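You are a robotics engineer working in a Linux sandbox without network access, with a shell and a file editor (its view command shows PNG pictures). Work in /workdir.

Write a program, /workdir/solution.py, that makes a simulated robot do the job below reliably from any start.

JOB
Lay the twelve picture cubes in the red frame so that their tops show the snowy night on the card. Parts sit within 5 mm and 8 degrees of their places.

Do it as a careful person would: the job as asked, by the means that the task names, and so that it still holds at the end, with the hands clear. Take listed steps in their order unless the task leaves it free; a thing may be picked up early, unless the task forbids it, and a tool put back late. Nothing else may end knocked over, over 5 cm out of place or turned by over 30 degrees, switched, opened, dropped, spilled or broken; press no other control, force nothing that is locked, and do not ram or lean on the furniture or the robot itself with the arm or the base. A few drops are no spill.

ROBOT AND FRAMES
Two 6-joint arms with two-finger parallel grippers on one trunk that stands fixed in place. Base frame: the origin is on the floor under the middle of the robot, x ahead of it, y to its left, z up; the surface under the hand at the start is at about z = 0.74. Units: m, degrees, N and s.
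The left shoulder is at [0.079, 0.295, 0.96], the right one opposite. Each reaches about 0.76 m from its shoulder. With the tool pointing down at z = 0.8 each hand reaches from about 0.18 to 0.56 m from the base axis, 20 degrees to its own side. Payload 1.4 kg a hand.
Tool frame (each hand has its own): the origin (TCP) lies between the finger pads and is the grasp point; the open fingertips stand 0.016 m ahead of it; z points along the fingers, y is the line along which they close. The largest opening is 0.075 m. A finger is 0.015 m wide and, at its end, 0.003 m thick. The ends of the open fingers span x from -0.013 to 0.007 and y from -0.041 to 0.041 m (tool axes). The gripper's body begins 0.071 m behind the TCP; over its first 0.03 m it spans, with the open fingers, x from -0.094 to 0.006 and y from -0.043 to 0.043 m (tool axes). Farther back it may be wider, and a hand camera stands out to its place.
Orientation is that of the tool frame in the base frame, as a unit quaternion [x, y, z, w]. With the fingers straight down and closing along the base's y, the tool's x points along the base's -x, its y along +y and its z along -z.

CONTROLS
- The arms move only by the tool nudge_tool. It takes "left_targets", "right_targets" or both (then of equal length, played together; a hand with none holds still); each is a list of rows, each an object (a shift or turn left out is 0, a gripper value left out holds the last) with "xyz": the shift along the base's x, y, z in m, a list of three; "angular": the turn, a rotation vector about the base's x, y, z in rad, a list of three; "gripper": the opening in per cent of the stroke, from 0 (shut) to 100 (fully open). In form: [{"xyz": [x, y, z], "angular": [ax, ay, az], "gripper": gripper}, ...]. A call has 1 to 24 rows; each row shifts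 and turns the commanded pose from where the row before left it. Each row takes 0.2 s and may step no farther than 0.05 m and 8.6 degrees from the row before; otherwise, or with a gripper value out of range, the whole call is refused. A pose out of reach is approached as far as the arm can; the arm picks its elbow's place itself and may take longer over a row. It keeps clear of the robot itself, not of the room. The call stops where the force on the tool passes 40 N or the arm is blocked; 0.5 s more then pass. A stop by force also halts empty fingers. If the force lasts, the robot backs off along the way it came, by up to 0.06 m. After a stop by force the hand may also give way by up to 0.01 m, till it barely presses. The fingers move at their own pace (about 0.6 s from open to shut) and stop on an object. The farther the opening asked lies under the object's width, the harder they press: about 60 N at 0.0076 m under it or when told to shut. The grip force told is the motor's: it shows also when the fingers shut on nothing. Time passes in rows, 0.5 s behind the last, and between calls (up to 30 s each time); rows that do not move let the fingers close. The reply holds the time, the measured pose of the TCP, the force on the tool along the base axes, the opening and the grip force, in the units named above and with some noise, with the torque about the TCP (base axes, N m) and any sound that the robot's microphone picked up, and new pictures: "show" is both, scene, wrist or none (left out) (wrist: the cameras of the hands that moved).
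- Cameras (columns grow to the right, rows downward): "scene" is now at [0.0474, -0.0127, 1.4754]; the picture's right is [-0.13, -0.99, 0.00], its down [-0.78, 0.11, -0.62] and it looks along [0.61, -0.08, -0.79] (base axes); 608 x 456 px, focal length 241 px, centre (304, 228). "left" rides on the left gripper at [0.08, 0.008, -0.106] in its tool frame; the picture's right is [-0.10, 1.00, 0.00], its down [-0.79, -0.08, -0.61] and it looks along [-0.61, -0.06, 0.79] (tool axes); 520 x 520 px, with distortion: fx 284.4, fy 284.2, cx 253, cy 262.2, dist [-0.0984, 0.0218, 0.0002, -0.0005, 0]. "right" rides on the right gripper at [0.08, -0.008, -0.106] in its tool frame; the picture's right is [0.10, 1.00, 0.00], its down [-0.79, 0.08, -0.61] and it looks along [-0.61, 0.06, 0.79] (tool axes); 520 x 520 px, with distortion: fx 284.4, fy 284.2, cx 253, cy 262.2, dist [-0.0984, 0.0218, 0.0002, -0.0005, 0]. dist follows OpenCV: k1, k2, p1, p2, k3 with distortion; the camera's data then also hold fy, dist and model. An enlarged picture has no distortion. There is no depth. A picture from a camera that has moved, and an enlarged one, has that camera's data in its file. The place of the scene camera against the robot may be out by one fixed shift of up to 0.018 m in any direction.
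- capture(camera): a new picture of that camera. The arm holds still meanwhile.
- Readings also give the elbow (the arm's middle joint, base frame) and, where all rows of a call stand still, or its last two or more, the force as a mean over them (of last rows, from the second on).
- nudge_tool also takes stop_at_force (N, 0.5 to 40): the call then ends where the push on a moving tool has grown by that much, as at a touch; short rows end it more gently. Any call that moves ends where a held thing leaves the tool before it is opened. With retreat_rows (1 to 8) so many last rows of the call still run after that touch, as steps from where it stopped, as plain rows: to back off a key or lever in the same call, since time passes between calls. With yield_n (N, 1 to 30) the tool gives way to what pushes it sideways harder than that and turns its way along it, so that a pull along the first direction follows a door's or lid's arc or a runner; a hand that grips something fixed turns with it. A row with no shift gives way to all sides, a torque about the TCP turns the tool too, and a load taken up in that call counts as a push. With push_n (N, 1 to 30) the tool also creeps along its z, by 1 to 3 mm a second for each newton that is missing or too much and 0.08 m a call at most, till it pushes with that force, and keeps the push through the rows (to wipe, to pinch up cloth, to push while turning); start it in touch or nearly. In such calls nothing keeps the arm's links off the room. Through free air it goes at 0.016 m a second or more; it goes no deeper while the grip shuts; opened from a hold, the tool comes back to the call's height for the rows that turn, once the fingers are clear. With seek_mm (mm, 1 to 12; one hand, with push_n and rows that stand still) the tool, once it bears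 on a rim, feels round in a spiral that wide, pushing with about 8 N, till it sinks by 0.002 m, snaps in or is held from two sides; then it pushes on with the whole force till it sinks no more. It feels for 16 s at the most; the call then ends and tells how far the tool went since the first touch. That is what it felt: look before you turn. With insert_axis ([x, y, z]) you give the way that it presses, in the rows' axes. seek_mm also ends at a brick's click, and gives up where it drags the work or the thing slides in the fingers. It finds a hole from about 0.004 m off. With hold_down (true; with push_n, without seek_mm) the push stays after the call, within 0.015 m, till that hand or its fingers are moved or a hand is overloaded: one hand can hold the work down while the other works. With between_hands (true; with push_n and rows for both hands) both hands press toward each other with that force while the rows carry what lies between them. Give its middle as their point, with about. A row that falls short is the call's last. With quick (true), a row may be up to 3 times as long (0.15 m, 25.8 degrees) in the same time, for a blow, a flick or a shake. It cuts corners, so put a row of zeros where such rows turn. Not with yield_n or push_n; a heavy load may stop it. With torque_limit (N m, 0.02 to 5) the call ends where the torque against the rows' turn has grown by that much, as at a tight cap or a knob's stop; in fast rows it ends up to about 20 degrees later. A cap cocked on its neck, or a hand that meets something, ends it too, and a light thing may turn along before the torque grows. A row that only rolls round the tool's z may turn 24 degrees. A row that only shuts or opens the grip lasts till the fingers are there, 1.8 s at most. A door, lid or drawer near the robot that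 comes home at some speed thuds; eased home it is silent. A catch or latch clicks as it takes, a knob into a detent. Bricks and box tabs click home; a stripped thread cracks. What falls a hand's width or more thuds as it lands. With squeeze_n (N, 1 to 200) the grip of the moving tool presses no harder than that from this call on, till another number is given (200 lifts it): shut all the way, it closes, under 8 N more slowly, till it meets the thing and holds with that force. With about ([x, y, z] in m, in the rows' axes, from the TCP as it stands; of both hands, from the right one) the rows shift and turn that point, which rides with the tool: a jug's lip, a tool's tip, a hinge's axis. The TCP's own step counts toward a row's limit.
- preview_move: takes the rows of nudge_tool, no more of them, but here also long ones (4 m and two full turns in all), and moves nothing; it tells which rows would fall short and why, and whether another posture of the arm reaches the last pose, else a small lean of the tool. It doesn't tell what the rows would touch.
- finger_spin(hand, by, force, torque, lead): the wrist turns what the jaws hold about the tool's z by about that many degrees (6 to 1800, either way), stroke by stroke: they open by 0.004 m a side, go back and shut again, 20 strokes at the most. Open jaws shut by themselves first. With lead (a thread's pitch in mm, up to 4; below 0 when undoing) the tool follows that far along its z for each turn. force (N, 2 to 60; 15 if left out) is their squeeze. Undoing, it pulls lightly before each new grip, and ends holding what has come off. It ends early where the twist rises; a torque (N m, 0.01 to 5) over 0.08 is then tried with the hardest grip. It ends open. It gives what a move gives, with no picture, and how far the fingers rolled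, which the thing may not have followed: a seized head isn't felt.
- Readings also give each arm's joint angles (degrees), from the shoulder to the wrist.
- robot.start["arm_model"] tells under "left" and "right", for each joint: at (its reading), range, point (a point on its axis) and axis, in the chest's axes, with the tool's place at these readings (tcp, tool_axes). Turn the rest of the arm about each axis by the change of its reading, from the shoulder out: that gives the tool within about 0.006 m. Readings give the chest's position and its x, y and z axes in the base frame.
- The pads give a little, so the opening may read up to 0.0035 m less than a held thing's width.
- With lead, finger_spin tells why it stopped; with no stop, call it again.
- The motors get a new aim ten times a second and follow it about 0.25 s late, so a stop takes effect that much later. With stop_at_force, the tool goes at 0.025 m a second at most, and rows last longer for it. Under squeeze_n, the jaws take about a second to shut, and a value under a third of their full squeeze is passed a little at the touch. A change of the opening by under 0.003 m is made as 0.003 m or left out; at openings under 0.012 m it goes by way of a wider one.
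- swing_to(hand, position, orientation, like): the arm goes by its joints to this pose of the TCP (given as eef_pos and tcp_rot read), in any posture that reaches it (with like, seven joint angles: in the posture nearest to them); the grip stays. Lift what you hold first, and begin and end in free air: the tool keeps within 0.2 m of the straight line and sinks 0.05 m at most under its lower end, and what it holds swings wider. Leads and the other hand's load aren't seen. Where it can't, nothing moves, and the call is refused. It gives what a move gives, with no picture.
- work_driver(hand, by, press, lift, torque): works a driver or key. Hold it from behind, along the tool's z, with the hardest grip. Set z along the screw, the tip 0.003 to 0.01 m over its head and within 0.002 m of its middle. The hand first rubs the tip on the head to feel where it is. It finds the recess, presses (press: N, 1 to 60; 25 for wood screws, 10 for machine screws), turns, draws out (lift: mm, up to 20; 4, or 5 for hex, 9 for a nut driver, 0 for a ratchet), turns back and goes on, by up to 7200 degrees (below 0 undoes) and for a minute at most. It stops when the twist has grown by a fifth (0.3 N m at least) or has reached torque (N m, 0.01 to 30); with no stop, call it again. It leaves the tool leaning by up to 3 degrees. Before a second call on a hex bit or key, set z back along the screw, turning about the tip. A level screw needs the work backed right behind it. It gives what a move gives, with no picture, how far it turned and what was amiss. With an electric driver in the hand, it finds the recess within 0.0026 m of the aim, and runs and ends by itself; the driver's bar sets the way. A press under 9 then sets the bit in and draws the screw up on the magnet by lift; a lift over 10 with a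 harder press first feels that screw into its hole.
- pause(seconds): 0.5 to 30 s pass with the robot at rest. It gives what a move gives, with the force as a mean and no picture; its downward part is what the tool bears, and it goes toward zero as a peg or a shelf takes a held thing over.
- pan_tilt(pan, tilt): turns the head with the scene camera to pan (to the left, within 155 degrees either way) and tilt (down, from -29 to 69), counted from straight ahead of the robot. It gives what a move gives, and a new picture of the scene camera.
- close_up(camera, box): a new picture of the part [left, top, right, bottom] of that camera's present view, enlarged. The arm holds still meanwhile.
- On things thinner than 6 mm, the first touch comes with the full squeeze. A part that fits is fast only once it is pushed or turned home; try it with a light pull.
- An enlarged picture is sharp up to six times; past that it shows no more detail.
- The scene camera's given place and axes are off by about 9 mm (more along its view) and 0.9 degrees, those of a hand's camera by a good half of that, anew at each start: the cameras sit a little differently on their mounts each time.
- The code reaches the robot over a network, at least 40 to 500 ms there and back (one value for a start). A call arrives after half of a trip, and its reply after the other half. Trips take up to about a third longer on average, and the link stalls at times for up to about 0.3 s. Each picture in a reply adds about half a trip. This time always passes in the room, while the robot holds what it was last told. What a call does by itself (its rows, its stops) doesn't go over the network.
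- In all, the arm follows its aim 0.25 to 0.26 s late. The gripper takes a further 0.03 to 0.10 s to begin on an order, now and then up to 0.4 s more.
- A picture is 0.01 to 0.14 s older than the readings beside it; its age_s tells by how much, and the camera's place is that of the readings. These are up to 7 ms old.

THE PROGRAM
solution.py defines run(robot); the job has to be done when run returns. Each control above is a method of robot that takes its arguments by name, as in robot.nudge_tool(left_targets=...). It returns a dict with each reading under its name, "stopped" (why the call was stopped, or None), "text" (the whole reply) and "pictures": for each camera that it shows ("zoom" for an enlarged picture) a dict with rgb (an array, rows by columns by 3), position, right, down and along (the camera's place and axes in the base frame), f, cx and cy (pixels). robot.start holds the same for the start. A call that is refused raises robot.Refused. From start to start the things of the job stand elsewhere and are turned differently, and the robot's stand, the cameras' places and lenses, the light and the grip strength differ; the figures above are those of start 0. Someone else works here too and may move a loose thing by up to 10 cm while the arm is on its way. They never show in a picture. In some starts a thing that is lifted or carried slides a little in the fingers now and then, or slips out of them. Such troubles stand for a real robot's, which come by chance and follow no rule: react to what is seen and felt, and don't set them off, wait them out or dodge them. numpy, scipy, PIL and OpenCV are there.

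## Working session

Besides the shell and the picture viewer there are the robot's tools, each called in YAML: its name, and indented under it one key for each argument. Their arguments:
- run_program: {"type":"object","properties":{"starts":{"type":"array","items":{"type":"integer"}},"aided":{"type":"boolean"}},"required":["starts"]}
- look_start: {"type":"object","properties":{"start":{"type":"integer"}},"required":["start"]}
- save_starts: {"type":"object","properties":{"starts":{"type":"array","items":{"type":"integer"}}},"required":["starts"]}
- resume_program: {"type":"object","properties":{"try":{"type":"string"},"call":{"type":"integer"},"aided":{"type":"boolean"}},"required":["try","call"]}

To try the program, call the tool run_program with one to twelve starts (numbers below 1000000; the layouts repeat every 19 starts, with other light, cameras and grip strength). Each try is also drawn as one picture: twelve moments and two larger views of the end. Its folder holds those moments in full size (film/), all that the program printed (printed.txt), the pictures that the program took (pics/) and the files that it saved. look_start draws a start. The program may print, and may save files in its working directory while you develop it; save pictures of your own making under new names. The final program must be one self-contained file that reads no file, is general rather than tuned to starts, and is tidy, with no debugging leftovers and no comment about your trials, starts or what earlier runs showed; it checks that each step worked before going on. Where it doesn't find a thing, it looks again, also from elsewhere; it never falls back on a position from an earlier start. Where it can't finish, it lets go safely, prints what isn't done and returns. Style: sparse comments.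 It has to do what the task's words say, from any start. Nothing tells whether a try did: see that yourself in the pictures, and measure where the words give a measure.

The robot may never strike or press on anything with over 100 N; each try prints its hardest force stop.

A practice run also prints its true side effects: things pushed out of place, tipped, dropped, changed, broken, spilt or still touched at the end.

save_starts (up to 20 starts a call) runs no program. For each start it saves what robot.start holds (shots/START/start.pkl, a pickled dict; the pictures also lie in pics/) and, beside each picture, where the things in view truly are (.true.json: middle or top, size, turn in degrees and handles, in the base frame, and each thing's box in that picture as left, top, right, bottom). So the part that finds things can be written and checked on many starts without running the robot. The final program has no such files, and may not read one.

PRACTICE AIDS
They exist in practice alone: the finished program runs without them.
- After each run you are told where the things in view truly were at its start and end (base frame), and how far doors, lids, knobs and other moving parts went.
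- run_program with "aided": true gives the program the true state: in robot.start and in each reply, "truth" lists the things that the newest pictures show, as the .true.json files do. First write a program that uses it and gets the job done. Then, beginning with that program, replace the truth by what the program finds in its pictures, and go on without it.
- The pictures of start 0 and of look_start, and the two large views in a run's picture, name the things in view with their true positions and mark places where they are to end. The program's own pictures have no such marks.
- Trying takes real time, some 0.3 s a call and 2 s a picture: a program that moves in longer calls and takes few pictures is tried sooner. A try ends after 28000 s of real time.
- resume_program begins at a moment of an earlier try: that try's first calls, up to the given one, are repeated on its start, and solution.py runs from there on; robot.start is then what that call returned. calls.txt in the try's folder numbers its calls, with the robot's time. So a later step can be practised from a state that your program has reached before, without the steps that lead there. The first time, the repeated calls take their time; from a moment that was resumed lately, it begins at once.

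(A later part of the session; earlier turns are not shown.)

```bash
cd /workdir && cat src/a_geom.py src/b_vision.py
```

```text
"""Lays the twelve picture cubes in the red frame so that their tops show the card."""
import itertools
import math

import cv2
import numpy as np
from scipy.optimize import least_squares
from scipy.spatial.transform import Rotation

TABLE = 0.74
EDGE = 0.04
HALF = EDGE / 2
COLS, ROWS = 4, 3
COUNT = COLS * ROWS
# The frame's x runs along its long side, its y away from the label.
OUTER = np.array([0.0935, 0.0735])
INNER = np.array([0.0815, 0.0615])
FLOOR, RIM, CHAMFER = 0.009, 0.024, 0.0025
CARD_PICTURE = np.array([0.265, 0.199])
# A box round the card and its stand, in the frame of its picture.
CARD_MIDDLE, CARD_HALF = np.array([0, 0.015, -0.06]), np.array([0.151, 0.134, 0.06])
TILE_PX, SMALL_PX = 80, 32
MM = 0.001
DEG = math.pi / 180
EX, EY, EZ = np.eye(3)


class Trouble(Exception):
    """A step did not work out; the table has to be looked over again."""


# ---------------------------------------------------------------- geometry

def rot(v):
    return Rotation.from_rotvec(v).as_matrix()


def rotvec(R):
    return Rotation.from_matrix(R).as_rotvec()


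def spin(axis, angle):
    angle = np.asarray(angle, float)
    i, j = (axis + 1) % 3, (axis + 2) % 3
    R = np.zeros(angle.shape + (3, 3))
    R[..., axis, axis] = 1
    R[..., i, i] = R[..., j, j] = np.cos(angle)
    R[..., j, i] = np.sin(angle)
    R[..., i, j] = -np.sin(angle)
    return R


def pose(R=np.eye(3), p=(0, 0, 0)):
    R, p = np.asarray(R, float), np.asarray(p, float)
    T = np.zeros(np.broadcast_shapes(R.shape[:-2], p.shape[:-1]) + (4, 4))
    T[..., :3, :3], T[..., :3, 3], T[..., 3, 3] = R, p, 1
    return T


def inv(T):
    R = np.swapaxes(T[..., :3, :3], -1, -2)
    return pose(R, -(R @ T[..., :3, 3:])[..., 0])


def apply(T, P):
    P = np.asarray(P, float)
    if P.ndim == 1:
        return T[..., :3, :3] @ P + T[..., :3, 3]
    return P @ np.swapaxes(T[..., :3, :3], -1, -2) + T[..., None, :3, 3]


def moved(T, shift=(0, 0, 0), turn=(0, 0, 0)):
    return pose(rot(turn) @ T[..., :3, :3], T[..., :3, 3] + shift)


def raised(T, height):
    return moved(T, height * EZ)


def offset(A, B):
    """Shift and turn that take pose A to pose B."""
    return np.r_[B[:3, 3] - A[:3, 3], rotvec(B[:3, :3] @ A[:3, :3].T)]


def norm(v):
    return np.linalg.norm(v, axis=-1)


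def unit(v):
    return v / np.maximum(norm(v), 1e-12)[..., None]


def grid(*axes):
    return np.stack(np.meshgrid(*axes, indexing="ij"), -1).reshape(-1, len(axes))


def span(half, step):
    n = int(round(half / step))
    return np.arange(-n, n + 1) * step


def far_apart(points, count, first=0):
    chosen = [first]
    while len(chosen) < min(count, len(points)):
        chosen.append(int(norm(points[:, None] - points[chosen]).min(1).argmax()))
    return chosen


def yaw_of(T):
    return math.atan2(T[1, 0], T[0, 0])


def flat_poses(xy_yaw, z):
    a = np.asarray(xy_yaw, float)
    return pose(spin(2, a[..., 2]), np.concatenate([a[..., :2], np.full_like(a[..., :1], z)], -1))


TURNS = np.round(Rotation.create_group("O").as_matrix())
FACES = np.array([spin(2, 0), spin(0, math.pi)] + [spin(2, k * math.pi / 2) @ spin(0, math.pi / 2)
                                                   for k in range(4)]).round()


def upright(T):
    """The same cube, with its axes renamed so that z is the one nearest to up."""
    R = T[:3, :3] @ TURNS
    return pose(R[np.argmax(R[:, 2, 2] + 1e-3 * R[:, 0, 0])], T[:3, 3])


def named_like(T, other):
    """The same cube, with its axes renamed to lie nearest to those of another pose."""
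    R = T[:3, :3] @ TURNS
    return pose(R[np.argmax((R * other[:3, :3]).sum((1, 2)))], T[:3, 3])


def lean(T):
    return math.acos(min(1.0, np.abs(T[2, :3]).max()))


def levelled(T, z):
    """The nearest pose of a cube that lies flat with its middle at height z."""
    U = upright(T)
    return named_like(flat_poses([U[0, 3], U[1, 3], yaw_of(U)], z), T)


def box_corners(half):
    return grid(*[(-h, h) for h in half])


def box_distance(P, T, half):
    d = np.abs((P - T[:3, 3]) @ T[:3, :3]) - half
    return norm(np.maximum(d, 0)) + np.minimum(d.max(-1), 0)


def hidden(eye, P, cubes):
    """Which points are behind one of the cubes, seen from the eye."""
    out = np.zeros(len(P), bool)
    for T in cubes:
        o = (eye - T[:3, 3]) @ T[:3, :3]
        d = (P - eye) @ T[:3, :3] + 1e-12
        a, b = (-HALF - MM - o) / d, (HALF + MM - o) / d
        near, far = np.minimum(a, b).max(1), np.maximum(a, b).min(1)
        out |= (near < far) & (near > 0) & ((1 - near) * norm(d) > 4 * MM)
    return out


# ---------------------------------------------------------------- pictures

class View:
    """A picture with its camera's model; T is the camera's pose in the base frame."""

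    def __init__(self, picture, T=None, balance=1.0):
        self.rgb = picture["rgb"].astype(np.float32) * np.float32(balance)
        self.f = np.array([picture["f"], picture.get("fy", picture["f"])])
        self.c = np.array([picture["cx"], picture["cy"]]) - 0.5
        self.dist = picture.get("dist", np.zeros(5))
        self.size = np.array(self.rgb.shape[1::-1])
        self.T = camera_pose(picture) if T is None else T
        self.free = np.ones(self.rgb.shape[:2], np.uint8)

    @property
    def eye(self):
        return self.T[:3, 3]

    def project(self, P):
        C = (P - self.eye) @ self.T[:3, :3]
        z = np.maximum(C[..., 2], 1e-3)
        x, y = C[..., 0] / z, C[..., 1] / z
        k1, k2, p1, p2, k3 = self.dist
        r = np.minimum(x * x + y * y, 3.0)
        g = 1 + r * (k1 + r * (k2 + r * k3))
        return self.c + self.f * np.stack([x * g + 2 * p1 * x * y + p2 * (r + 2 * x * x),
                                           y * g + 2 * p2 * x * y + p1 * (r + 2 * y * y)], -1)

    def ray(self, uv):
        K = np.array([[self.f[0], 0, self.c[0]], [0, self.f[1], self.c[1]], [0, 0, 1]])
        xy = cv2.undistortPoints(np.reshape(uv, (-1, 1, 2)).astype(float), K, np.array(self.dist, float))
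        return unit(np.c_[xy[:, 0], np.ones(len(xy))]) @ self.T[:3, :3].T

    def contains(self, uv, margin=0):
        at = np.clip(uv, 0, self.size - 1).astype(int)
        return ((uv >= margin) & (uv <= self.size - 1 - margin)).all(-1) & (self.free[at[..., 1], at[..., 0]] > 0)

    def sample(self, uv, image=None):
        uv = np.clip(uv, -9999, 9999).astype(np.float32)
        return cv2.remap(self.rgb if image is None else image, uv[..., 0], uv[..., 1], cv2.INTER_LINEAR)

    def px_per_m(self, p):
        return self.f[0] / max((p - self.eye) @ self.T[:3, 2], 0.02)

    def top_view(self, xs, ys, z):
        return self.sample(self.project(grid(xs, ys, [z]).reshape(len(xs), len(ys), 3)))


def camera_pose(picture):
    R = np.c_[picture["right"], picture["down"], picture["along"]]
    return pose(Rotation.from_matrix(R).as_matrix(), picture["position"])


def stitch(pictures, f=1200.0):
    """One picture out of enlarged parts of the same view."""
    corners = np.array([[(-p["cx"] / p["f"], -p["cy"] / p["f"]),
                         ((p["rgb"].shape[1] - p["cx"]) / p["f"], (p["rgb"].shape[0] - p["cy"]) / p["f"])]
                        for p in pictures]) * f
    low, high = corners[:, 0].min(0) + 2, corners[:, 1].max(0) - 2
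    w, h = (high - low).astype(int)
    rgb = np.zeros((h, w, 3), np.uint8)
    for p in pictures:
        s = f / p["f"]
        A = np.c_[np.eye(2) * s, -low - 0.5 - (np.array([p["cx"], p["cy"]]) - 0.5) * s]
        cv2.warpAffine(p["rgb"], A, (w, h), dst=rgb, borderMode=cv2.BORDER_TRANSPARENT)
    return dict(pictures[0], rgb=rgb, f=f, fy=f, cx=-low[0], cy=-low[1])


def blur(image, sigma):
    return cv2.GaussianBlur(image, (0, 0), sigma)


def redness(c):
    return (c[..., 0] - np.maximum(c[..., 1], c[..., 2])) / (c.sum(-1) + 20)


def chroma(c):
    return np.stack([c[..., 0] - c[..., 1], (c[..., 0] + c[..., 1] - 2 * c[..., 2]) / 1.7], -1)


def likeness(seen, printed):
    """Near 1 where shade or glare could make the printed colour look like the seen one."""
    a, b = chroma(seen), chroma(printed)
    gain = np.clip((a * b).sum(-1) / ((b * b).sum(-1) + 1), 0.35, 1.15)
    dark = np.maximum(0.5 * printed.mean(-1) - seen.mean(-1), 0)
    return np.exp(-0.5 * ((norm(a - gain[..., None] * b) / (16 + 0.12 * norm(b))) ** 2 + (dark / 20) ** 2))


def table_colour(view, centre, radius=0.22):
    steps = span(radius, 0.005)
    c = view.top_view(centre[0] + steps, centre[1] + steps, TABLE).reshape(-1, 3)
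    c = c[(c.min(1) > 70) & (c.max(1) < 253) & (c.min(1) > 0.68 * c.max(1))]
    return np.median(c, 0)


# ---------------------------------------------------------------- fitting models to edges

class Edges:
    """Points on a model's edges: place, direction, the way to their inner side, colours on both sides."""

    def __init__(self, P, along, inward, inner=np.nan, outer=np.nan, rim=False):
        n = len(P)
        self.rows = np.hstack([np.broadcast_to(a, (n, 3)) for a in (P, along, inward, inner, outer)]
                              + [np.full((n, 1), float(rim))])


def join(parts):
    return np.vstack([e.rows for e in parts] + [np.zeros((0, 16))])


def place_edges(T, rows):
    out = rows.copy()
    out[:, :3] = apply(T, rows[:, :3])
    out[:, 3:9] = (rows[:, 3:9].reshape(-1, 3) @ T[:3, :3].T).reshape(-1, 6)
    return out


def match_edges(view, rows, reach, cubes):
    """Looks across each edge point for its edge in the picture: pixel, normal, weight."""
    P = rows[:, :3]
    uv = view.project(P)
    along = unit(view.project(P + MM * rows[:, 3:6]) - uv)
    normal = np.c_[along[:, 1], -along[:, 0]]
    normal *= np.where(((view.project(P + MM * rows[:, 6:9]) - uv) * normal).sum(1) > 0, -1, 1)[:, None]
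    s = span(reach + 2.5, 0.5)
    line = uv[:, None] + s[:, None] * normal[:, None]
    profile = sum(view.sample(line + k * along[:, None]) for k in (-1, 0, 1)) / 3
    slope = norm(profile[:, 2:] - profile[:, :-2])
    before, here, after = slope[:, 3:-5], slope[:, 4:-4], slope[:, 5:-3]
    inner, outer = profile[:, 1:-9], profile[:, 9:-1]
    score = here / (here + 12) * (here >= before) * (here >= after) * (here > 4)
    for seen, printed in ((inner, rows[:, None, 9:12]), (outer, rows[:, None, 12:15])):
        known = ~np.isnan(printed[:, 0, 0])
        score[known] *= likeness(seen[known], printed[known])
    score[known] *= (unit(inner[known] - outer[known]) * unit(rows[known, None, 9:12] - printed[known])).sum(-1) > 0.6
    rim = rows[:, 15] > 0
    score[rim] *= (redness(inner[rim]) > 0.2) & (redness(outer[rim]) < 0.18) & (outer[rim][..., 0] > 75)
    j = np.argmax(score * np.exp(-0.5 * (s[5:-5] / reach) ** 2), 1)
    i = np.arange(len(j))
    a, b, c = before[i, j], here[i, j], after[i, j]
    at = s[j + 5] + 0.25 * np.clip((a - c) / np.minimum(a - 2 * b + c, -1e-6), -1, 1)
    visible = view.contains(uv, 4) & ~hidden(view.eye, P, cubes)
    weight = np.where(visible & (score[i, j] > 0.12), score[i, j], 0)
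    return uv + at[:, None] * normal, normal, weight, visible


def pose_jacobian(view, P, normal, origin):
    """How the pixel's distance along the normal changes with a shift and a turn about the origin."""
    uv = view.project(P)
    g = np.stack([((view.project(P + 1e-5 * e) - uv) * normal).sum(1) for e in np.eye(3)], 1) / 1e-5
    return np.c_[g, np.cross(P - origin, g)]


def spread(shift, turn, axes=np.eye(3)):
    """Information matrix of a pose that is known to within these shifts (mm) and turns (degrees)."""
    A = np.kron(np.eye(2), axes)
    return A @ np.diag(np.r_[np.ones(3) * shift * MM, np.ones(3) * turn * DEG] ** -2.0) @ A.T


class Fit:
    def __init__(self, T, support, info, riders=()):
        self.T, self.support, self.info, self.riders = T, support, info, riders


def fit_model(view, model, T, prior, reaches, cubes=(), centre=None, riders=()):
    """Moves a model until its edges lie on the picture's.

    Riders are (pose in the model, edges, information): cubes that lie on it and may be a little off.
    """
    centre = T if centre is None else centre
    poses = [r[0] for r in riders]
    n = 6 + 3 * len(riders)
    flat = [0, 1, 5]
    support, info = 0.0, np.zeros((6, 6))
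    for reach in reaches:
        local = [model(apply(inv(T), view.eye))] + [r[1](apply(inv(T @ X), view.eye)) for r, X in zip(riders, poses)]
        owner = np.concatenate([np.full(len(rows), k) for k, rows in enumerate(local)])

        def placed():
            return np.vstack([place_edges(T @ X, rows) for X, rows in zip([np.eye(4)] + poses, local)])

        if not len(owner):
            break
        uv, normal, weight, visible = match_edges(view, placed(), reach, list(cubes) + [T @ X for X in poses])
        for scale in (0.6 * reach, 0.35 * reach, 0.2 * reach):
            P = placed()[:, :3]
            r = ((view.project(P) - uv) * normal).sum(1)
            J = np.zeros((len(P), n))
            J[:, :6] = pose_jacobian(view, P, normal, T[:3, 3])
            H, b = np.zeros((n, n)), np.zeros(n)
            H[:6, :6], b[:6] = prior, prior @ offset(centre, T)
            for k, X in enumerate(poses):
                mine, cols = owner == k + 1, slice(6 + 3 * k, 9 + 3 * k)
                g = J[mine, :3] @ T[:3, :3]
                J[mine, cols] = np.c_[g, np.cross(apply(inv(T), P[mine]) - X[:3, 3], g)][:, flat]
                H[cols, cols] = riders[k][2][np.ix_(flat, flat)]
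                b[cols] = H[cols, cols] @ offset(riders[k][0], X)[flat]
            w = 0.35 * weight / (1 + (r / max(scale, 0.5)) ** 2) ** 2
            H += J.T @ (w[:, None] * J)
            step = -np.linalg.solve(H, b + J.T @ (w * r))
            T = moved(T, step[:3], step[3:6])
            poses = [moved(X, (d[0], d[1], 0), d[2] * EZ) for X, d in zip(poses, step[6:].reshape(-1, 3))]
        support = ((weight > 0) & (np.abs(r) < 1.2)).sum() / max(visible.sum(), 20)
        info = np.linalg.inv(np.linalg.inv(H)[:6, :6]) - prior
    if len(owner): log('draw', uv=view.project(placed()[visible, :3]), good=((weight > 0) & (np.abs(r) < 1.2))[visible])  #dev
    return Fit(T, support, info, poses)


# ---------------------------------------------------------------- the frame

def frame_edges(eye):
    """The outline of the frame's red walls as seen from the eye."""
    parts = []
    for axis in (0, 1):
        for sign in (-1, 1):
            out, along = sign * np.eye(3)[axis], np.eye(3)[1 - axis]
            far = eye @ out
            if far < INNER[axis]:
                inside = INNER[axis], FLOOR + 0.3 * MM
            elif far - INNER[axis] < eye[2] - RIM + CHAMFER:
                inside = INNER[axis], RIM - CHAMFER
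            else:
                inside = INNER[axis] + CHAMFER, RIM
            outside = OUTER[axis], FLOOR if far > OUTER[axis] else RIM
            for (d, z), length, way in ((outside, OUTER[1 - axis] - 2 * MM, -out),
                                        (inside, INNER[1 - axis] - 5 * MM, out)):
                t = np.linspace(-length, length, 45)[:, None]
                parts.append(Edges(d * out + z * EZ + t * along, along, way + 0.01 * EZ, rim=True))
< truncated lines 394-434 >
...p.maximum(c[..., 0], c[..., 1])) / s > 0.13).astype(np.uint8)
    gold = (np.minimum(c[..., 0], 1.15 * c[..., 1]) - c[..., 2]) / s
    n, labels, stats, _ = cv2.connectedComponentsWithStats(cv2.morphologyEx(night, cv2.MORPH_CLOSE, np.ones((7, 7))))
    if n < 2:
        return None
    sky = labels == 1 + stats[1:, cv2.CC_STAT_AREA].argmax()
    n, labels, stats, _ = cv2.connectedComponentsWithStats((gold > 0.17).astype(np.uint8))
    near = np.setdiff1d(labels[cv2.dilate(sky.astype(np.uint8), np.ones((9, 9))) > 0], [0])
    if not len(near):
        return None
    border = near[np.argmax(stats[near, cv2.CC_STAT_WIDTH] * stats[near, cv2.CC_STAT_HEIGHT])]
    hull = cv2.convexHull(np.argwhere(labels == border)[:, ::-1].astype(np.float32))[:, 0]
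    quad = np.array([hull[np.argmax(hull @ d)] for d in ((-1, -1), (1, -1), (1, 1), (-1, 1))], float)
    for reach in (7, 3):
        lines = []
        for a, b in zip(quad, np.roll(quad, -1, 0)):
            if norm(b - a) < 80:
                return None
            out = unit(np.array([b[1] - a[1], a[0] - b[0]]))
            base = a + np.linspace(0.04, 0.96, 80)[:, None] * (b - a)
            steps = span(reach, 0.25)
            blue = view.sample(base[:, None] + steps[:, None] * out, c[..., 2] - c[..., 0] * 0.5)
            rise = (blue[:, 4:] - blue[:, :-4]) * (view.sample(base[:, None] + (steps[2:-2] - 2)[:, None] * out, gold) > 0.1)
            points = (base + steps[2:-2][rise.argmax(1)][:, None] * out)[rise.max(1) > 6]
            if len(points) < 40:
                return None
            vx, vy, x, y = cv2.fitLine(points.astype(np.float32), cv2.DIST_WELSCH, 0.7, 0.01, 0.01)[:, 0]
            lines.append(np.cross([x, y, 1], [x + vx, y + vy, 1]).astype(float))
        meets = np.cross(np.roll(lines, 1, 0), lines)
        quad = meets[:, :2] / meets[:, 2:]
    return quad


def card_pose(view, quad):
    """Pose of the card's picture: x to its right, y up it, z out of it."""
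    corners = np.c_[np.array([(-1, 1), (1, 1), (1, -1), (-1, -1)]) * CARD_PICTURE / 2, np.zeros(4)]
    K = np.array([[view.f[0], 0, view.c[0]], [0, view.f[1], view.c[1]], [0, 0, 1]])
    _, turn, shift = cv2.solvePnP(corners, quad, K, None, flags=cv2.SOLVEPNP_IPPE)
    turn, shift = cv2.solvePnPRefineLM(corners, quad, K, None, turn, shift)
    return view.T @ pose(rot(turn[:, 0]), shift[:, 0])


class Tiles:
    """The card's picture cut into its twelve squares, numbered row by row from the top left."""

    def __init__(self, view, quad):
        size = np.array([COLS, ROWS]) * TILE_PX
        H = cv2.getPerspectiveTransform(quad.astype(np.float32),
                                        (np.array([(0, 0), (1, 0), (1, 1), (0, 1)]) * size - 0.5).astype(np.float32))
        picture = cv2.warpPerspective(view.rgb, H, tuple(size), flags=cv2.INTER_CUBIC).clip(0, 255)
        self.images = []
        for r, c in grid(range(ROWS), range(COLS)):
            inside = picture[r * TILE_PX + 2:(r + 1) * TILE_PX - 2, c * TILE_PX + 2:(c + 1) * TILE_PX - 2]
            self.images.append(cv2.copyMakeBorder(inside, 2, 2, 2, 2, cv2.BORDER_REPLICATE))
        self.edges = [self.print_edges(image) for image in self.images]
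        turned = [traits(np.rot90(image, k).copy()) for image in self.images for k in range(4)]
        self.traits = [np.reshape(rows, (len(self.images), 4, -1)) for rows in zip(*turned)]

    @staticmethod
    def print_edges(image):
        soft = blur(image, 0.8)
        gx, gy = (cv2.Sobel(soft, cv2.CV_32F, *d) / 8 for d in ((1, 0), (0, 1)))
        angle = 0.5 * np.arctan2(2 * (gx * gy).sum(-1), (gx * gx - gy * gy).sum(-1))
        n = np.stack([np.cos(angle), np.sin(angle)], -1).astype(np.float32)
        slope = norm(gx * n[..., :1] + gy * n[..., 1:])
        uv = grid(range(TILE_PX), range(TILE_PX))[:, ::-1].reshape(TILE_PX, TILE_PX, 2).astype(np.float32)

        def beside(source, d):
            return cv2.remap(source, uv + d * n, None, cv2.INTER_LINEAR, borderMode=cv2.BORDER_REPLICATE)

        a, c = beside(slope, -1), beside(slope, 1)
        peak = (slope > 16) & (slope >= a) & (slope >= c) & (np.abs(uv - TILE_PX / 2 + 0.5).max(-1) < TILE_PX / 2 - 3)
        at = uv + n * 0.5 * np.clip((a - c) / np.minimum(a - 2 * slope + c, -1e-6), -1, 1)[..., None]
        _, pick = np.unique((uv[peak] // 3) @ (1, TILE_PX), return_index=True)
        xy = ((at[peak][pick] + 0.5) / TILE_PX - 0.5) * (EDGE, -EDGE)
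        out = np.c_[n[peak][pick] * (1, -1), np.zeros(len(pick))]
        return Edges(np.c_[xy, np.full(len(xy), HALF)], np.cross(EZ, out), -out,
                     beside(image, -2)[peak][pick], beside(image, 2)[peak][pick])

    def model(self, tile, top_only=False):
        """The edges of the cube that carries this tile on its z face."""
        def edges(eye):
            if tile is None or (eye[2] - HALF) / norm(eye - HALF * EZ) < 0.3:
                return join([] if top_only else cube_outline(eye))
            return join([self.edges[tile]] + cube_outline(eye, self.images[tile], top_only))
        return edges

    def scores(self, face):
        """How well a face's picture agrees with each tile in each of its four turns (1 at best)."""
        score = 1.0
        for a, b, noise in zip(traits(face), self.traits, (2, 4)):
            score = score * np.maximum(b @ a, 0) / np.sqrt((a @ a + noise ** 2 * a.size) * (b * b).sum(-1))
        return score

    def match(self, view, T, tile):
        return self.scores(face_image(view, T))[tile, 0] if tile is not None and facing(view, T) > 0.12 else 0.0

    def search(self, view, T, tile, radius, yaws):
        """Slides and turns a cube's pose in the plane of its z face to where the picture is most like the tile."""
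        step = EDGE / SMALL_PX
        margin = round(radius / step)
        pattern = detail(cv2.resize(self.images[tile], (SMALL_PX, SMALL_PX), interpolation=cv2.INTER_AREA))[1:-1, 1:-1]
        found = []
        for yaw in yaws:
            X = T @ pose(spin(2, yaw))
            image = detail(face_image(view, X, SMALL_PX + 2 * margin, step))[1:-1, 1:-1]
            _, score, _, (i, j) = cv2.minMaxLoc(cv2.matchTemplate(image, pattern, cv2.TM_CCOEFF_NORMED))
            found.append((score, X @ pose(p=((i - margin) * step, (margin - j) * step, 0))))
        return max(found, key=lambda f: f[0])[1]


def detail(image):
    """A picture's hues, and its brightness without the slow changes that glare and shade bring."""
    image = blur(image, 0.7)
    light = image.mean(-1)
    return np.dstack([chroma(image), 1.5 * (light - blur(light, 4))]).astype(np.float32)


def traits(face):
    """A face's pattern and its hues."""
    small = detail(cv2.resize(face, (SMALL_PX, SMALL_PX), interpolation=cv2.INTER_AREA))[1:-1, 1:-1]
    return (small - small.mean((0, 1))).ravel(), small[..., :2].ravel()


# ---------------------------------------------------------------- cubes

CUBE_EDGES = [(sa * np.eye(3)[a], sb * np.eye(3)[b], np.eye(3)[3 - a - b])
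              for a, b in ((2, 0), (2, 1), (0, 1)) for sa in (-1, 1) for sb in (-1, 1)]
CORNERS = box_corners([HALF] * 3)
MATCH = 0.54
EDGE_ENDS = np.array([[np.argmin(norm(CORNERS - HALF * (a + b + s * t))) for s in (-1, 1)] for a, b, t in CUBE_EDGES])
EDGE_FACES = np.array([(a, b) for a, b, _ in CUBE_EDGES])


def cube_outline(eye, image=None, top_only=False):
    parts = []
    for a, b, along in CUBE_EDGES:
        fa, fb = ((eye @ n - HALF) / norm(eye) for n in (a, b))
        printed = image is not None and a[2] > 0
        if max(fa, fb) <= 0 or (top_only and not printed) or 0 < min(fa, fb) < 0.07:
            continue
        P = (HALF - 0.3 * MM) * (a + b) + np.linspace(-0.9, 0.9, 16)[:, None] * HALF * along
        colour = np.nan
        if printed:
            px = ((P[:, :2] * (1, -1) / EDGE + 0.5) * TILE_PX).astype(int).clip(2, TILE_PX - 3)
            colour = image[px[:, 1], px[:, 0]]
        parts.append(Edges(P, along, -b if printed or fa > fb else -a, colour))
    return parts


def face_image(view, T, size=TILE_PX, step=EDGE / TILE_PX):
    t = (np.arange(size) - (size - 1) / 2) * step
    P = grid(-t, t, [HALF])[:, [1, 0, 2]]
    return view.sample(view.project(apply(T, P)).reshape(size, size, 2))


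def facing(view, T):
    return unit(view.eye - apply(T, HALF * EZ)) @ T[:3, 2]


def outline_scores(view, poses, tolerance=1.5 * MM):
    """For each cube pose, how much of its outline the picture shows (0 to 1)."""
    uv = view.project(apply(poses, CORNERS))
    low = np.clip(uv.min((0, 1)) - 12, 0, view.size - 20).astype(int)
    high = np.clip(uv.max((0, 1)) + 12, low + 20, view.size).astype(int)
    zoom = min(1.0, 1.2 / (tolerance * view.px_per_m(poses[:, :3, 3].mean(0))))
    part = cv2.resize(view.rgb[low[1]:high[1], low[0]:high[0]], None, fx=zoom, fy=zoom, interpolation=cv2.INTER_AREA)
    uv = ((uv - low + 0.5) * zoom).astype(np.float32)
    gx, gy = (cv2.Sobel(blur(part, 0.7), cv2.CV_32F, *d) / 8 for d in ((1, 0), (0, 1)))
    slopes = np.array([norm(gx * math.cos(a) + gy * math.sin(a)) for a in np.arange(12) * math.pi / 12])
    maps = np.maximum(slopes - 2 * np.roll(slopes, 6, 0), 0)
    maps = np.pad(maps / (maps + 6), ((0, 0), (1, 1), (1, 1)))
    eye = apply(inv(poses), view.eye)
    seen = (np.einsum("efk,nk->nef", EDGE_FACES, eye) > HALF).any(2)
    a, d = uv[:, EDGE_ENDS[:, 0]], uv[:, EDGE_ENDS[:, 1]] - uv[:, EDGE_ENDS[:, 0]]
    way = np.round(np.arctan2(d[..., 1], d[..., 0]) * 12 / math.pi + 6).astype(int) % 12
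    total = 0
    for t in np.linspace(0.1, 0.9, 7):
        p = (a + t * d + 1).astype(int)
        total = total + maps[way, p[..., 1].clip(0, maps.shape[1] - 1), p[..., 0].clip(0, maps.shape[2] - 1)]
    weight = seen * np.sqrt(norm(d))
    return (total * weight).sum(1) / (7 * weight.sum(1))


def peaks(poses, scores, count, apart=0.012, turned=20 * DEG):
    """The best poses that differ from one another."""
    out, scores = [], scores.copy()
    while len(out) < count and scores.max() > 0:
        k = scores.argmax()
        out.append((scores[k], poses[k]))
        close = np.flatnonzero(norm(poses[:, :3, 3] - poses[k, :3, 3]) < apart)
        alike = np.abs(poses[k, :3, :3].T @ poses[close, :3, :3]).max(1).min(1) > math.cos(turned)
        scores[close[alike]] = 0
    return out


class Sighting:
    """A cube in a picture. If its tile is known, the pose's z face carries it, with y up the picture."""

    def __init__(self, T, tile, match, support):
        self.T, self.tile, self.match, self.support = T, tile, match, support

    @property
    def merit(self):
        return self.support + (self.match if self.tile is not None else 0)


def fit_cube(view, tiles, T, tile, prior, cubes=(), centre=None, reach=3 * MM):
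    px = max(2.5, reach * view.px_per_m(T[:3, 3]))
    centre = None if centre is None else named_like(centre, T)
    fit = fit_model(view, tiles.model(tile), T, prior, (px, max(2, 0.6 * px), 2), cubes, centre)
    return Sighting(fit.T, tile, tiles.match(view, fit.T, tile), fit.support)


def locate_cube(view, tiles, guess, tile, prior, radius, turn, cubes=()):
    """Finds a known cube that may have slid by the radius and turned about the upright."""
    best = fit_cube(view, tiles, guess, tile, prior, cubes)
    if best.support < 0.8:
        shifts = grid(span(radius, 0.002), span(radius, 0.002), span(turn, 4 * DEG))
        poses = pose(spin(2, shifts[:, 2]) @ guess[:3, :3], guess[:3, 3] + shifts * (1, 1, 0))
        starts = [T for _, T in peaks(poses, outline_scores(view, poses), 4, 0.005, 7 * DEG)]
        if tile is not None and guess[2, 2] > 0.9:
            starts.append(tiles.search(view, guess, tile, radius, span(turn, 4 * DEG)))
        best = max([best] + [fit_cube(view, tiles, T, tile, prior, cubes) for T in starts], key=lambda s: s.merit)
    return best


def read_cube(view, tiles, T, prior, cubes=(), centre=None, reach=3 * MM):
    """Fits a cube near the pose, and finds the card's tile on it if a face in view has one."""
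    best = fit_cube(view, tiles, T, None, prior, cubes, centre, reach)
    guesses = []
    for R in FACES:
        X = best.T @ pose(R)
        if facing(view, X) > 0.15:
            scores = tiles.scores(face_image(view, X))
            guesses += [(scores[t, k], t, X @ pose(spin(2, k * math.pi / 2))) for t, k in np.argwhere(scores > 0.25)]
    for _, tile, X in sorted(guesses, key=lambda g: -g[0])[:3]:
        tried = fit_cube(view, tiles, X, int(tile), prior, cubes, T if centre is None else centre)
        if tried.match > max(MATCH, best.match):
            best = tried
    return best


# ---------------------------------------------------------------- the table

def table_parts(view, colour):
    """The table's outline in the picture, and a mask of what lies on it."""
    c = blur(view.rgb, 1.0)
    shade = c.sum(-1) / colour.sum()
    d = chroma(c / (shade[..., None] + 0.01) - colour) / colour.sum()
    slope = norm(cv2.morphologyEx(c, cv2.MORPH_GRADIENT, np.ones((3, 3))))
    bare = (norm(d) < 0.028) & (shade > 0.5) & (shade < 1.3) & (slope < 14)
    _, labels, stats, _ = cv2.connectedComponentsWithStats(cv2.morphologyEx(bare.astype(np.uint8), cv2.MORPH_OPEN,
                                                                            np.ones((5, 5))))
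    bare = (labels == 1 + stats[1:, cv2.CC_STAT_AREA].argmax()).astype(np.uint8)
    outline = cv2.convexHull(cv2.findNonZero(bare))
    return outline[:, 0], cv2.fillConvexPoly(np.zeros_like(bare), outline, 1) & (1 - bare)


def paint(mask, view, P, value, grow=0):
    hull = cv2.convexHull(view.project(P).round().clip(-9999, 9999).astype(np.int32))
    cv2.fillConvexPoly(mask, hull, value)
    if grow:
        cv2.polylines(mask, [hull], True, value, 2 * grow)


def on_plane(view, uv, z):
    rays = view.ray(uv)
    return view.eye + rays * ((z - view.eye[2]) / rays[:, 2:])


def within(view, mask, z, step, depth):
    """A grid of points at height z, and which of them the picture shows at least so deep within the mask."""
    xs, ys = np.arange(0.12, 0.86, step), np.arange(-0.75, 0.75, step)
    P = grid(xs, ys, [z]).reshape(len(xs), len(ys), 3)
    inside = view.sample(view.project(P), cv2.distanceTransform(mask, cv2.DIST_L2, 3))
    return P, inside * ((P - view.eye) @ view.T[:3, 2]) / view.f[0] > depth


def flat_candidates(view, spots, *how_many):
    """Likely poses of cubes that lie flat with their middles on these spots, with their scores."""
    poses = pose(spin(2, np.arange(0, 90, 6) * DEG)[:, None], spots).reshape(-1, 4, 4)
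    return peaks(poses, outline_scores(view, poses), *how_many) if len(spots) else []


def tilted_candidates(view, spots):
    found = []
    for tilt in grid((11, 22, 33, 44), (0, 12, 24), [0]) * DEG if len(spots) else ():
        poses = pose((spin(2, np.arange(0, 360, 9) * DEG) @ rot(tilt))[:, None], spots).reshape(-1, 4, 4)
        found += peaks(poses, outline_scores(view, poses, 2 * MM), 4)
    return found
```

```bash
cd /workdir && sed -n 225,275p src/b_vision.py; cat src/c_arm.py
```

```text
                inside = INNER[axis] + CHAMFER, RIM
            outside = OUTER[axis], FLOOR if far > OUTER[axis] else RIM
            for (d, z), length, way in ((outside, OUTER[1 - axis] - 2 * MM, -out),
                                        (inside, INNER[1 - axis] - 5 * MM, out)):
                t = np.linspace(-length, length, 45)[:, None]
                parts.append(Edges(d * out + z * EZ + t * along, along, way + 0.01 * EZ, rim=True))
    return join(parts)


def search_frame(view, centre, radius, yaws, allowed=None):
    """Coarse pose of the frame: where a ring of its size covers the most red."""
    step, n = 0.003, 48
    xs, ys = (c + span(r + n * step, step) for c, r in zip(centre, np.ones(2) * radius))
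    red = (redness(view.top_view(xs, ys, TABLE + RIM - 4 * MM)) > 0.22).astype(np.float32)
    if allowed is not None:
        red *= allowed(grid(xs, ys, [TABLE + RIM])).reshape(red.shape)
    cells = grid(span(n * step, step), span(n * step, step), [0])
    best = (-1.0, None)
    for yaw in yaws:
        d = (np.abs(cells @ spin(2, yaw))[:, :2] - (OUTER + INNER) / 2).max(1)
        ring = np.abs(d) < 7 * MM
        kernel = (ring - 0.5 * ((np.abs(d) > 16 * MM) & (np.abs(d) < 26 * MM))) / ring.sum()
        score = cv2.matchTemplate(red, kernel.reshape(2 * n + 1, -1).astype(np.float32), cv2.TM_CCORR)
        i, j = np.unravel_index(score.argmax(), score.shape)
        if score[i, j] > best[0]:
            best = (score[i, j], flat_poses([xs[i + n], ys[j + n], yaw], TABLE))
    return best


def label_marks(view, F):
    """How much white print lies on the frame's near (-y) and far (+y) wall."""
    out = []
    for sign in (-1, 1):
        ys = sign * np.linspace(INNER[1] + 4 * MM, OUTER[1] - 2 * MM, 7)
        P = apply(F, grid(span(0.05, 0.5 * MM), ys, [RIM]))
        c = view.sample(view.project(P)[None])[0]
        out.append(float(np.mean((redness(c) < 0.15) & (c.min(1) > 100))))
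    return out


# ---------------------------------------------------------------- the card

def find_card(view):
    """The corners (top left, then clockwise) of the gold-bordered picture on the card."""
    c = blur(view.rgb, 0.8)
    s = c.sum(-1) + 30
    night = ((c[..., 2] - np.maximum(c[..., 0], c[..., 1])) / s > 0.13).astype(np.uint8)
    gold = (np.minimum(c[..., 0], 1.15 * c[..., 1]) - c[..., 2]) / s
    n, labels, stats, _ = cv2.connectedComponentsWithStats(cv2.morphologyEx(night, cv2.MORPH_CLOSE, np.ones((7, 7))))
    if n < 2:
        return None


# ---------------------------------------------------------------- the arms

LOW = np.radians([-148, -88, 2, -88, 2, -118])
HIGH = np.radians([173, 118, 175, 88, 178, 118])
UPPER_ARM, FOREARM, STRAIGHT = 0.264, math.hypot(0.06, 0.245), math.atan2(0.06, 0.245)
PARK = np.radians([-8, -25, 85, 65, 90, 0])
STROKE = 0.075
# How far friction makes each joint trail its aim, and a fading to and fro that works it loose.
LAG = np.radians([0.3, 0.8, 0.65, 0.5, 0.45, 0.4])
ROCKING = np.outer([2.4, -2.1, 1.8, -1.5, 1.2, -0.9, 0.6, -0.3, 0], LAG * (1.4, 1, -1, 1, 1, 1))
# Tool frame: the middle of a finger's end, and per height along a finger its back edge and its thickness.
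TIP = np.array([-0.0005, 0, 0.016])
FINGER = np.array([(16, -6, 3), (8, -12, 4.5), (0, -18, 5.5), (-10, -27, 7), (-20, -35, 10), (-30, -44, 14),
                   (-42, -65, 21), (-53, -96, 28), (-70, -96, 28)]) * MM


def links(side, q):
    q = np.moveaxis(np.asarray(q, float), -1, 0)
    steps = [pose(spin(2, -side * q[0]), (0.06, 0.3 * side, 0.96)), pose(spin(1, q[1]), (0.02, 0, 0)),
             pose(spin(1, q[2]), (0, 0, UPPER_ARM)), pose(spin(1, q[3]), (-0.06, 0, 0.245)),
             pose(spin(0, -side * q[4]), (0, 0, 0.074)), pose(spin(1, q[5])),
             pose(spin(0, side * math.pi / 2), (0.044, -side * 0.1663, 0))]
    return list(itertools.accumulate(steps, np.matmul))


def tool_pose(side, q):
    return links(side, q)[-1]


def joints(side, T):
    """Joint angles for tool poses; an arm that would be too short is given straight."""
    W = apply(T, (-0.044, 0, -0.1663)) - (0.06, 0.3 * side, 0.96)
    heading = np.arctan2(W[..., 1], W[..., 0])
    R = spin(2, -heading) @ T[..., :3, :3]
    pitch = np.arctan2(R[..., 0, 2], R[..., 2, 2]) % (2 * math.pi)
    swing = np.arccos(np.clip(-side * R[..., 1, 2], -1, 1))
    u = np.hypot(W[..., 0], W[..., 1]) - 0.02 - 0.074 * np.sin(pitch)
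    v = W[..., 2] - 0.074 * np.cos(pitch)
    bend = np.arccos(np.clip((u * u + v * v - UPPER_ARM ** 2 - FOREARM ** 2) / (2 * UPPER_ARM * FOREARM), -1, 1))
    shoulder = np.arctan2(u, v) - np.arctan2(FOREARM * np.sin(bend), UPPER_ARM + FOREARM * np.cos(bend))
    x = (spin(0, side * swing) @ spin(1, -pitch) @ R)[..., 0]
    return np.stack([-side * heading, shoulder, bend + STRAIGHT, pitch - shoulder - bend - STRAIGHT, swing,
                     np.arctan2(-x[..., 2], x[..., 0])], -1)


def attitude(yaw, pitch):
    """The tool pointing down, turned by yaw, then pitched so that its camera comes down."""
    return spin(2, yaw) @ np.diag([-1.0, 1, -1]) @ spin(1, -np.asarray(pitch))


def finger_points(opening):
    """Points on the fingers, by finger and height."""
    return np.array([[grid(np.linspace(back, 0.006, 3), sign * (opening / 2 + np.array([0, thick])), [z])
                      for z, back, thick in FINGER] for sign in (-1, 1)])


def hand_balls(side, opening):
    """Balls (x, y, z, radius) that cover the hand, in the tool frame."""
    fingers = finger_points(opening).reshape(-1, 3)
    body = [(x, y, -80, 17) for x in (-80, -45, -9) for y in (-28, 0, 28)]
    rest = [(-44, 0, -118, 32), (-44, 0, -166, 58), (88, 8 * side, -117, 20), (55, 4 * side, -127, 14),
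            (20, 0, -132, 14)]
    return np.vstack([np.c_[fingers, np.zeros(len(fingers))], np.array(body + rest) * MM])


class Arm:
    """One arm. Poses are true ones: the joints' offsets and their friction are allowed for in here."""

    def __init__(self, robot, name):
        self.robot, self.name, self.side = robot, name, 1 if name == "left" else -1
        self.bias = np.zeros(6)
        self.balance = 1.0
        self.cube = self.held = None
        self.take(robot.start)
        self.aim = self.read_pose
        self.mount = self.given_mount = inv(self.read_pose) @ camera_pose(self.picture)

    def take(self, reply):
        self.read_pose = pose(Rotation.from_quat(reply[self.name + "_tcp_rot"]).as_matrix(), reply[self.name + "_eef_pos"])
        self.read = joints(self.side, self.read_pose)
        self.opening = reply[self.name + "_opening"]
        self.picture = reply.get("pictures", {}).get(self.name)

    @property
    def q(self):
        return self.read + self.bias

    @property
    def T(self):
        return tool_pose(self.side, self.q)

    @property
    def pinching(self):
        return EDGE - 0.005 < self.opening < EDGE + 0.004

    def room(self, q):
        """How far postures are from the joints' limits and from a straight elbow."""
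        read = q - self.bias
        bend = np.minimum(q, read)[..., 2] - STRAIGHT
        return np.minimum(np.minimum(read - LOW, HIGH - read).min(-1), 0.5 * (bend - 10 * DEG))

    def view(self):
        if self.picture is None:
            self.picture = self.robot.capture(camera=self.name)["pictures"][self.name]
        view = View(self.picture, self.T @ self.mount, self.balance)
        parts = [finger[k:k + 2].reshape(-1, 3) for finger in finger_points(self.opening) for k in range(len(FINGER) - 1)]
        for part in parts + [grid((-0.094, 0.006), (-0.045, 0.045), (-0.062, -0.1))]:
            paint(view.free, view, apply(self.T, part), 0, 3)
        return view

    def send(self, aims, look=False, opening=None):
        rows = []
        for a, b in zip([self.aim] + list(aims), aims):
            step = offset(a, b)
            count = int(max(norm(step[:3]) / 0.049, norm(step[3:]) / (8.5 * DEG))) + 1
            rows += [{"xyz": (step[:3] / count).tolist(), "angular": (step[3:] / count).tolist()} for _ in range(count)]
        if opening is not None:
            rows[0]["gripper"] = float(np.clip(100 * opening / STROKE, 0, 100))
        self.aim = aims[-1]
        for k in range(0, len(rows), 24):
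            reply = self.robot.nudge_tool(**{self.name + "_targets": rows[k:k + 24]},
                                          **({"show": "wrist"} if look and k + 24 >= len(rows) else {}))
            self.take(reply)
            if reply["stopped"] or "out of reach" in reply["text"]:
                log('SHORT', [l for l in reply["text"].split('\n') if 'out of reach' in l])  #dev
                self.aim = self.read_pose
                if reply["stopped"] or norm(offset(self.aim, aims[-1])[:3]) > 0.012:
                    raise Trouble(f"the {self.name} arm was stopped: {reply['stopped'] or 'out of reach'}")
                return

    def follow(self, path, look=False, opening=None, exact=True, touching=False):
        """Goes through postures, aiming ahead on the way; an exact move ends by rocking the joints into place."""
        aimed = path + LAG * np.clip(np.diff(np.vstack([self.q, path]), axis=0) / (0.15 * DEG), -1, 1)
        if exact:
            aimed = np.vstack([aimed, path[-1] + ROCKING])
        aimed = np.clip(aimed - self.bias, LOW + DEG, HIGH - DEG)
        aimed[:, 2] = np.maximum(aimed[:, 2], STRAIGHT + 6 * DEG)
        self.send(list(tool_pose(self.side, np.vstack([aimed, aimed[-1]]))), look, opening)
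        log('move', self.name, want=path[-1] - self.bias, read=self.read, exact=exact, touching=touching)  #dev
        if exact and not touching:
            # What is left now is sag, which the next moves allow for.
            left = offset(self.aim, self.read_pose)
            left *= 0.5 / max(1, norm(left[:3]) / 0.008, norm(left[3:]) / (2 * DEG))
            self.aim = moved(self.aim, left[:3], left[3:])

    def line(self, T, step=0.015, **how):
        start = self.T
        d = offset(start, T)
        count = int(max(norm(d[:3]) / step, norm(d[3:]) / (4 * DEG))) + 1
        path = joints(self.side, np.array([moved(start, d[:3] * t, d[3:] * t) for t in np.arange(1, count + 1) / count]))
        if self.room(path[-1]) < min(0, self.room(self.q)) - 2 * DEG:
            raise Trouble(f"out of the {self.name} arm's reach")
        self.follow(path, **how)

    def lift(self, height):
        """Goes up, and back toward the shoulder if the arm would be too short."""
        back = unit(((0.06, 0.3 * self.side, 0) - self.T[:3, 3]) * (1, 1, 0))
        ends = np.array([moved(self.T, height * EZ + d * back) for d in (0, 0.005, 0.01, 0.02, 0.04, -0.02, -0.04)])
        room = np.minimum(self.room(joints(self.side, ends)), 2 * DEG)
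        self.line(ends[room.argmax()], 0.02, look=True, exact=False)

    def grip(self, opening, rows=3):
        self.send([self.aim] * rows, opening=opening)


def fingertips(view, opening):
    """Where the two fingers end, in the tool frame and in the picture. The view is in the tool frame."""
    tips = np.array([(0.005, sign * (opening / 2 + 0.0015), TIP[2]) for sign in (-1, 1)])
    found = []
    for tip in tips:
        uv = view.project(tip)
        up = unit(view.project(tip + MM * EZ) - uv)
        steps = span(0.018, 0.0001) * view.px_per_m(tip)
        at = uv + steps[:, None, None] * up + steps[:, None] * (-up[1], up[0])
        light = view.sample(at, view.rgb.max(-1))
        dark = light < (np.percentile(light[:60], 5) + np.median(light[-60:])) / 2
        _, labels, stats, _ = cv2.connectedComponentsWithStats(dark.astype(np.uint8))
        finger = labels == 1 + stats[1:, cv2.CC_STAT_AREA].argmax()
        end = np.flatnonzero(finger.sum(1) > 12).max()
        found.append(at[end, round(np.flatnonzero(finger[end - 5]).mean())])
    return tips, np.array(found)
```

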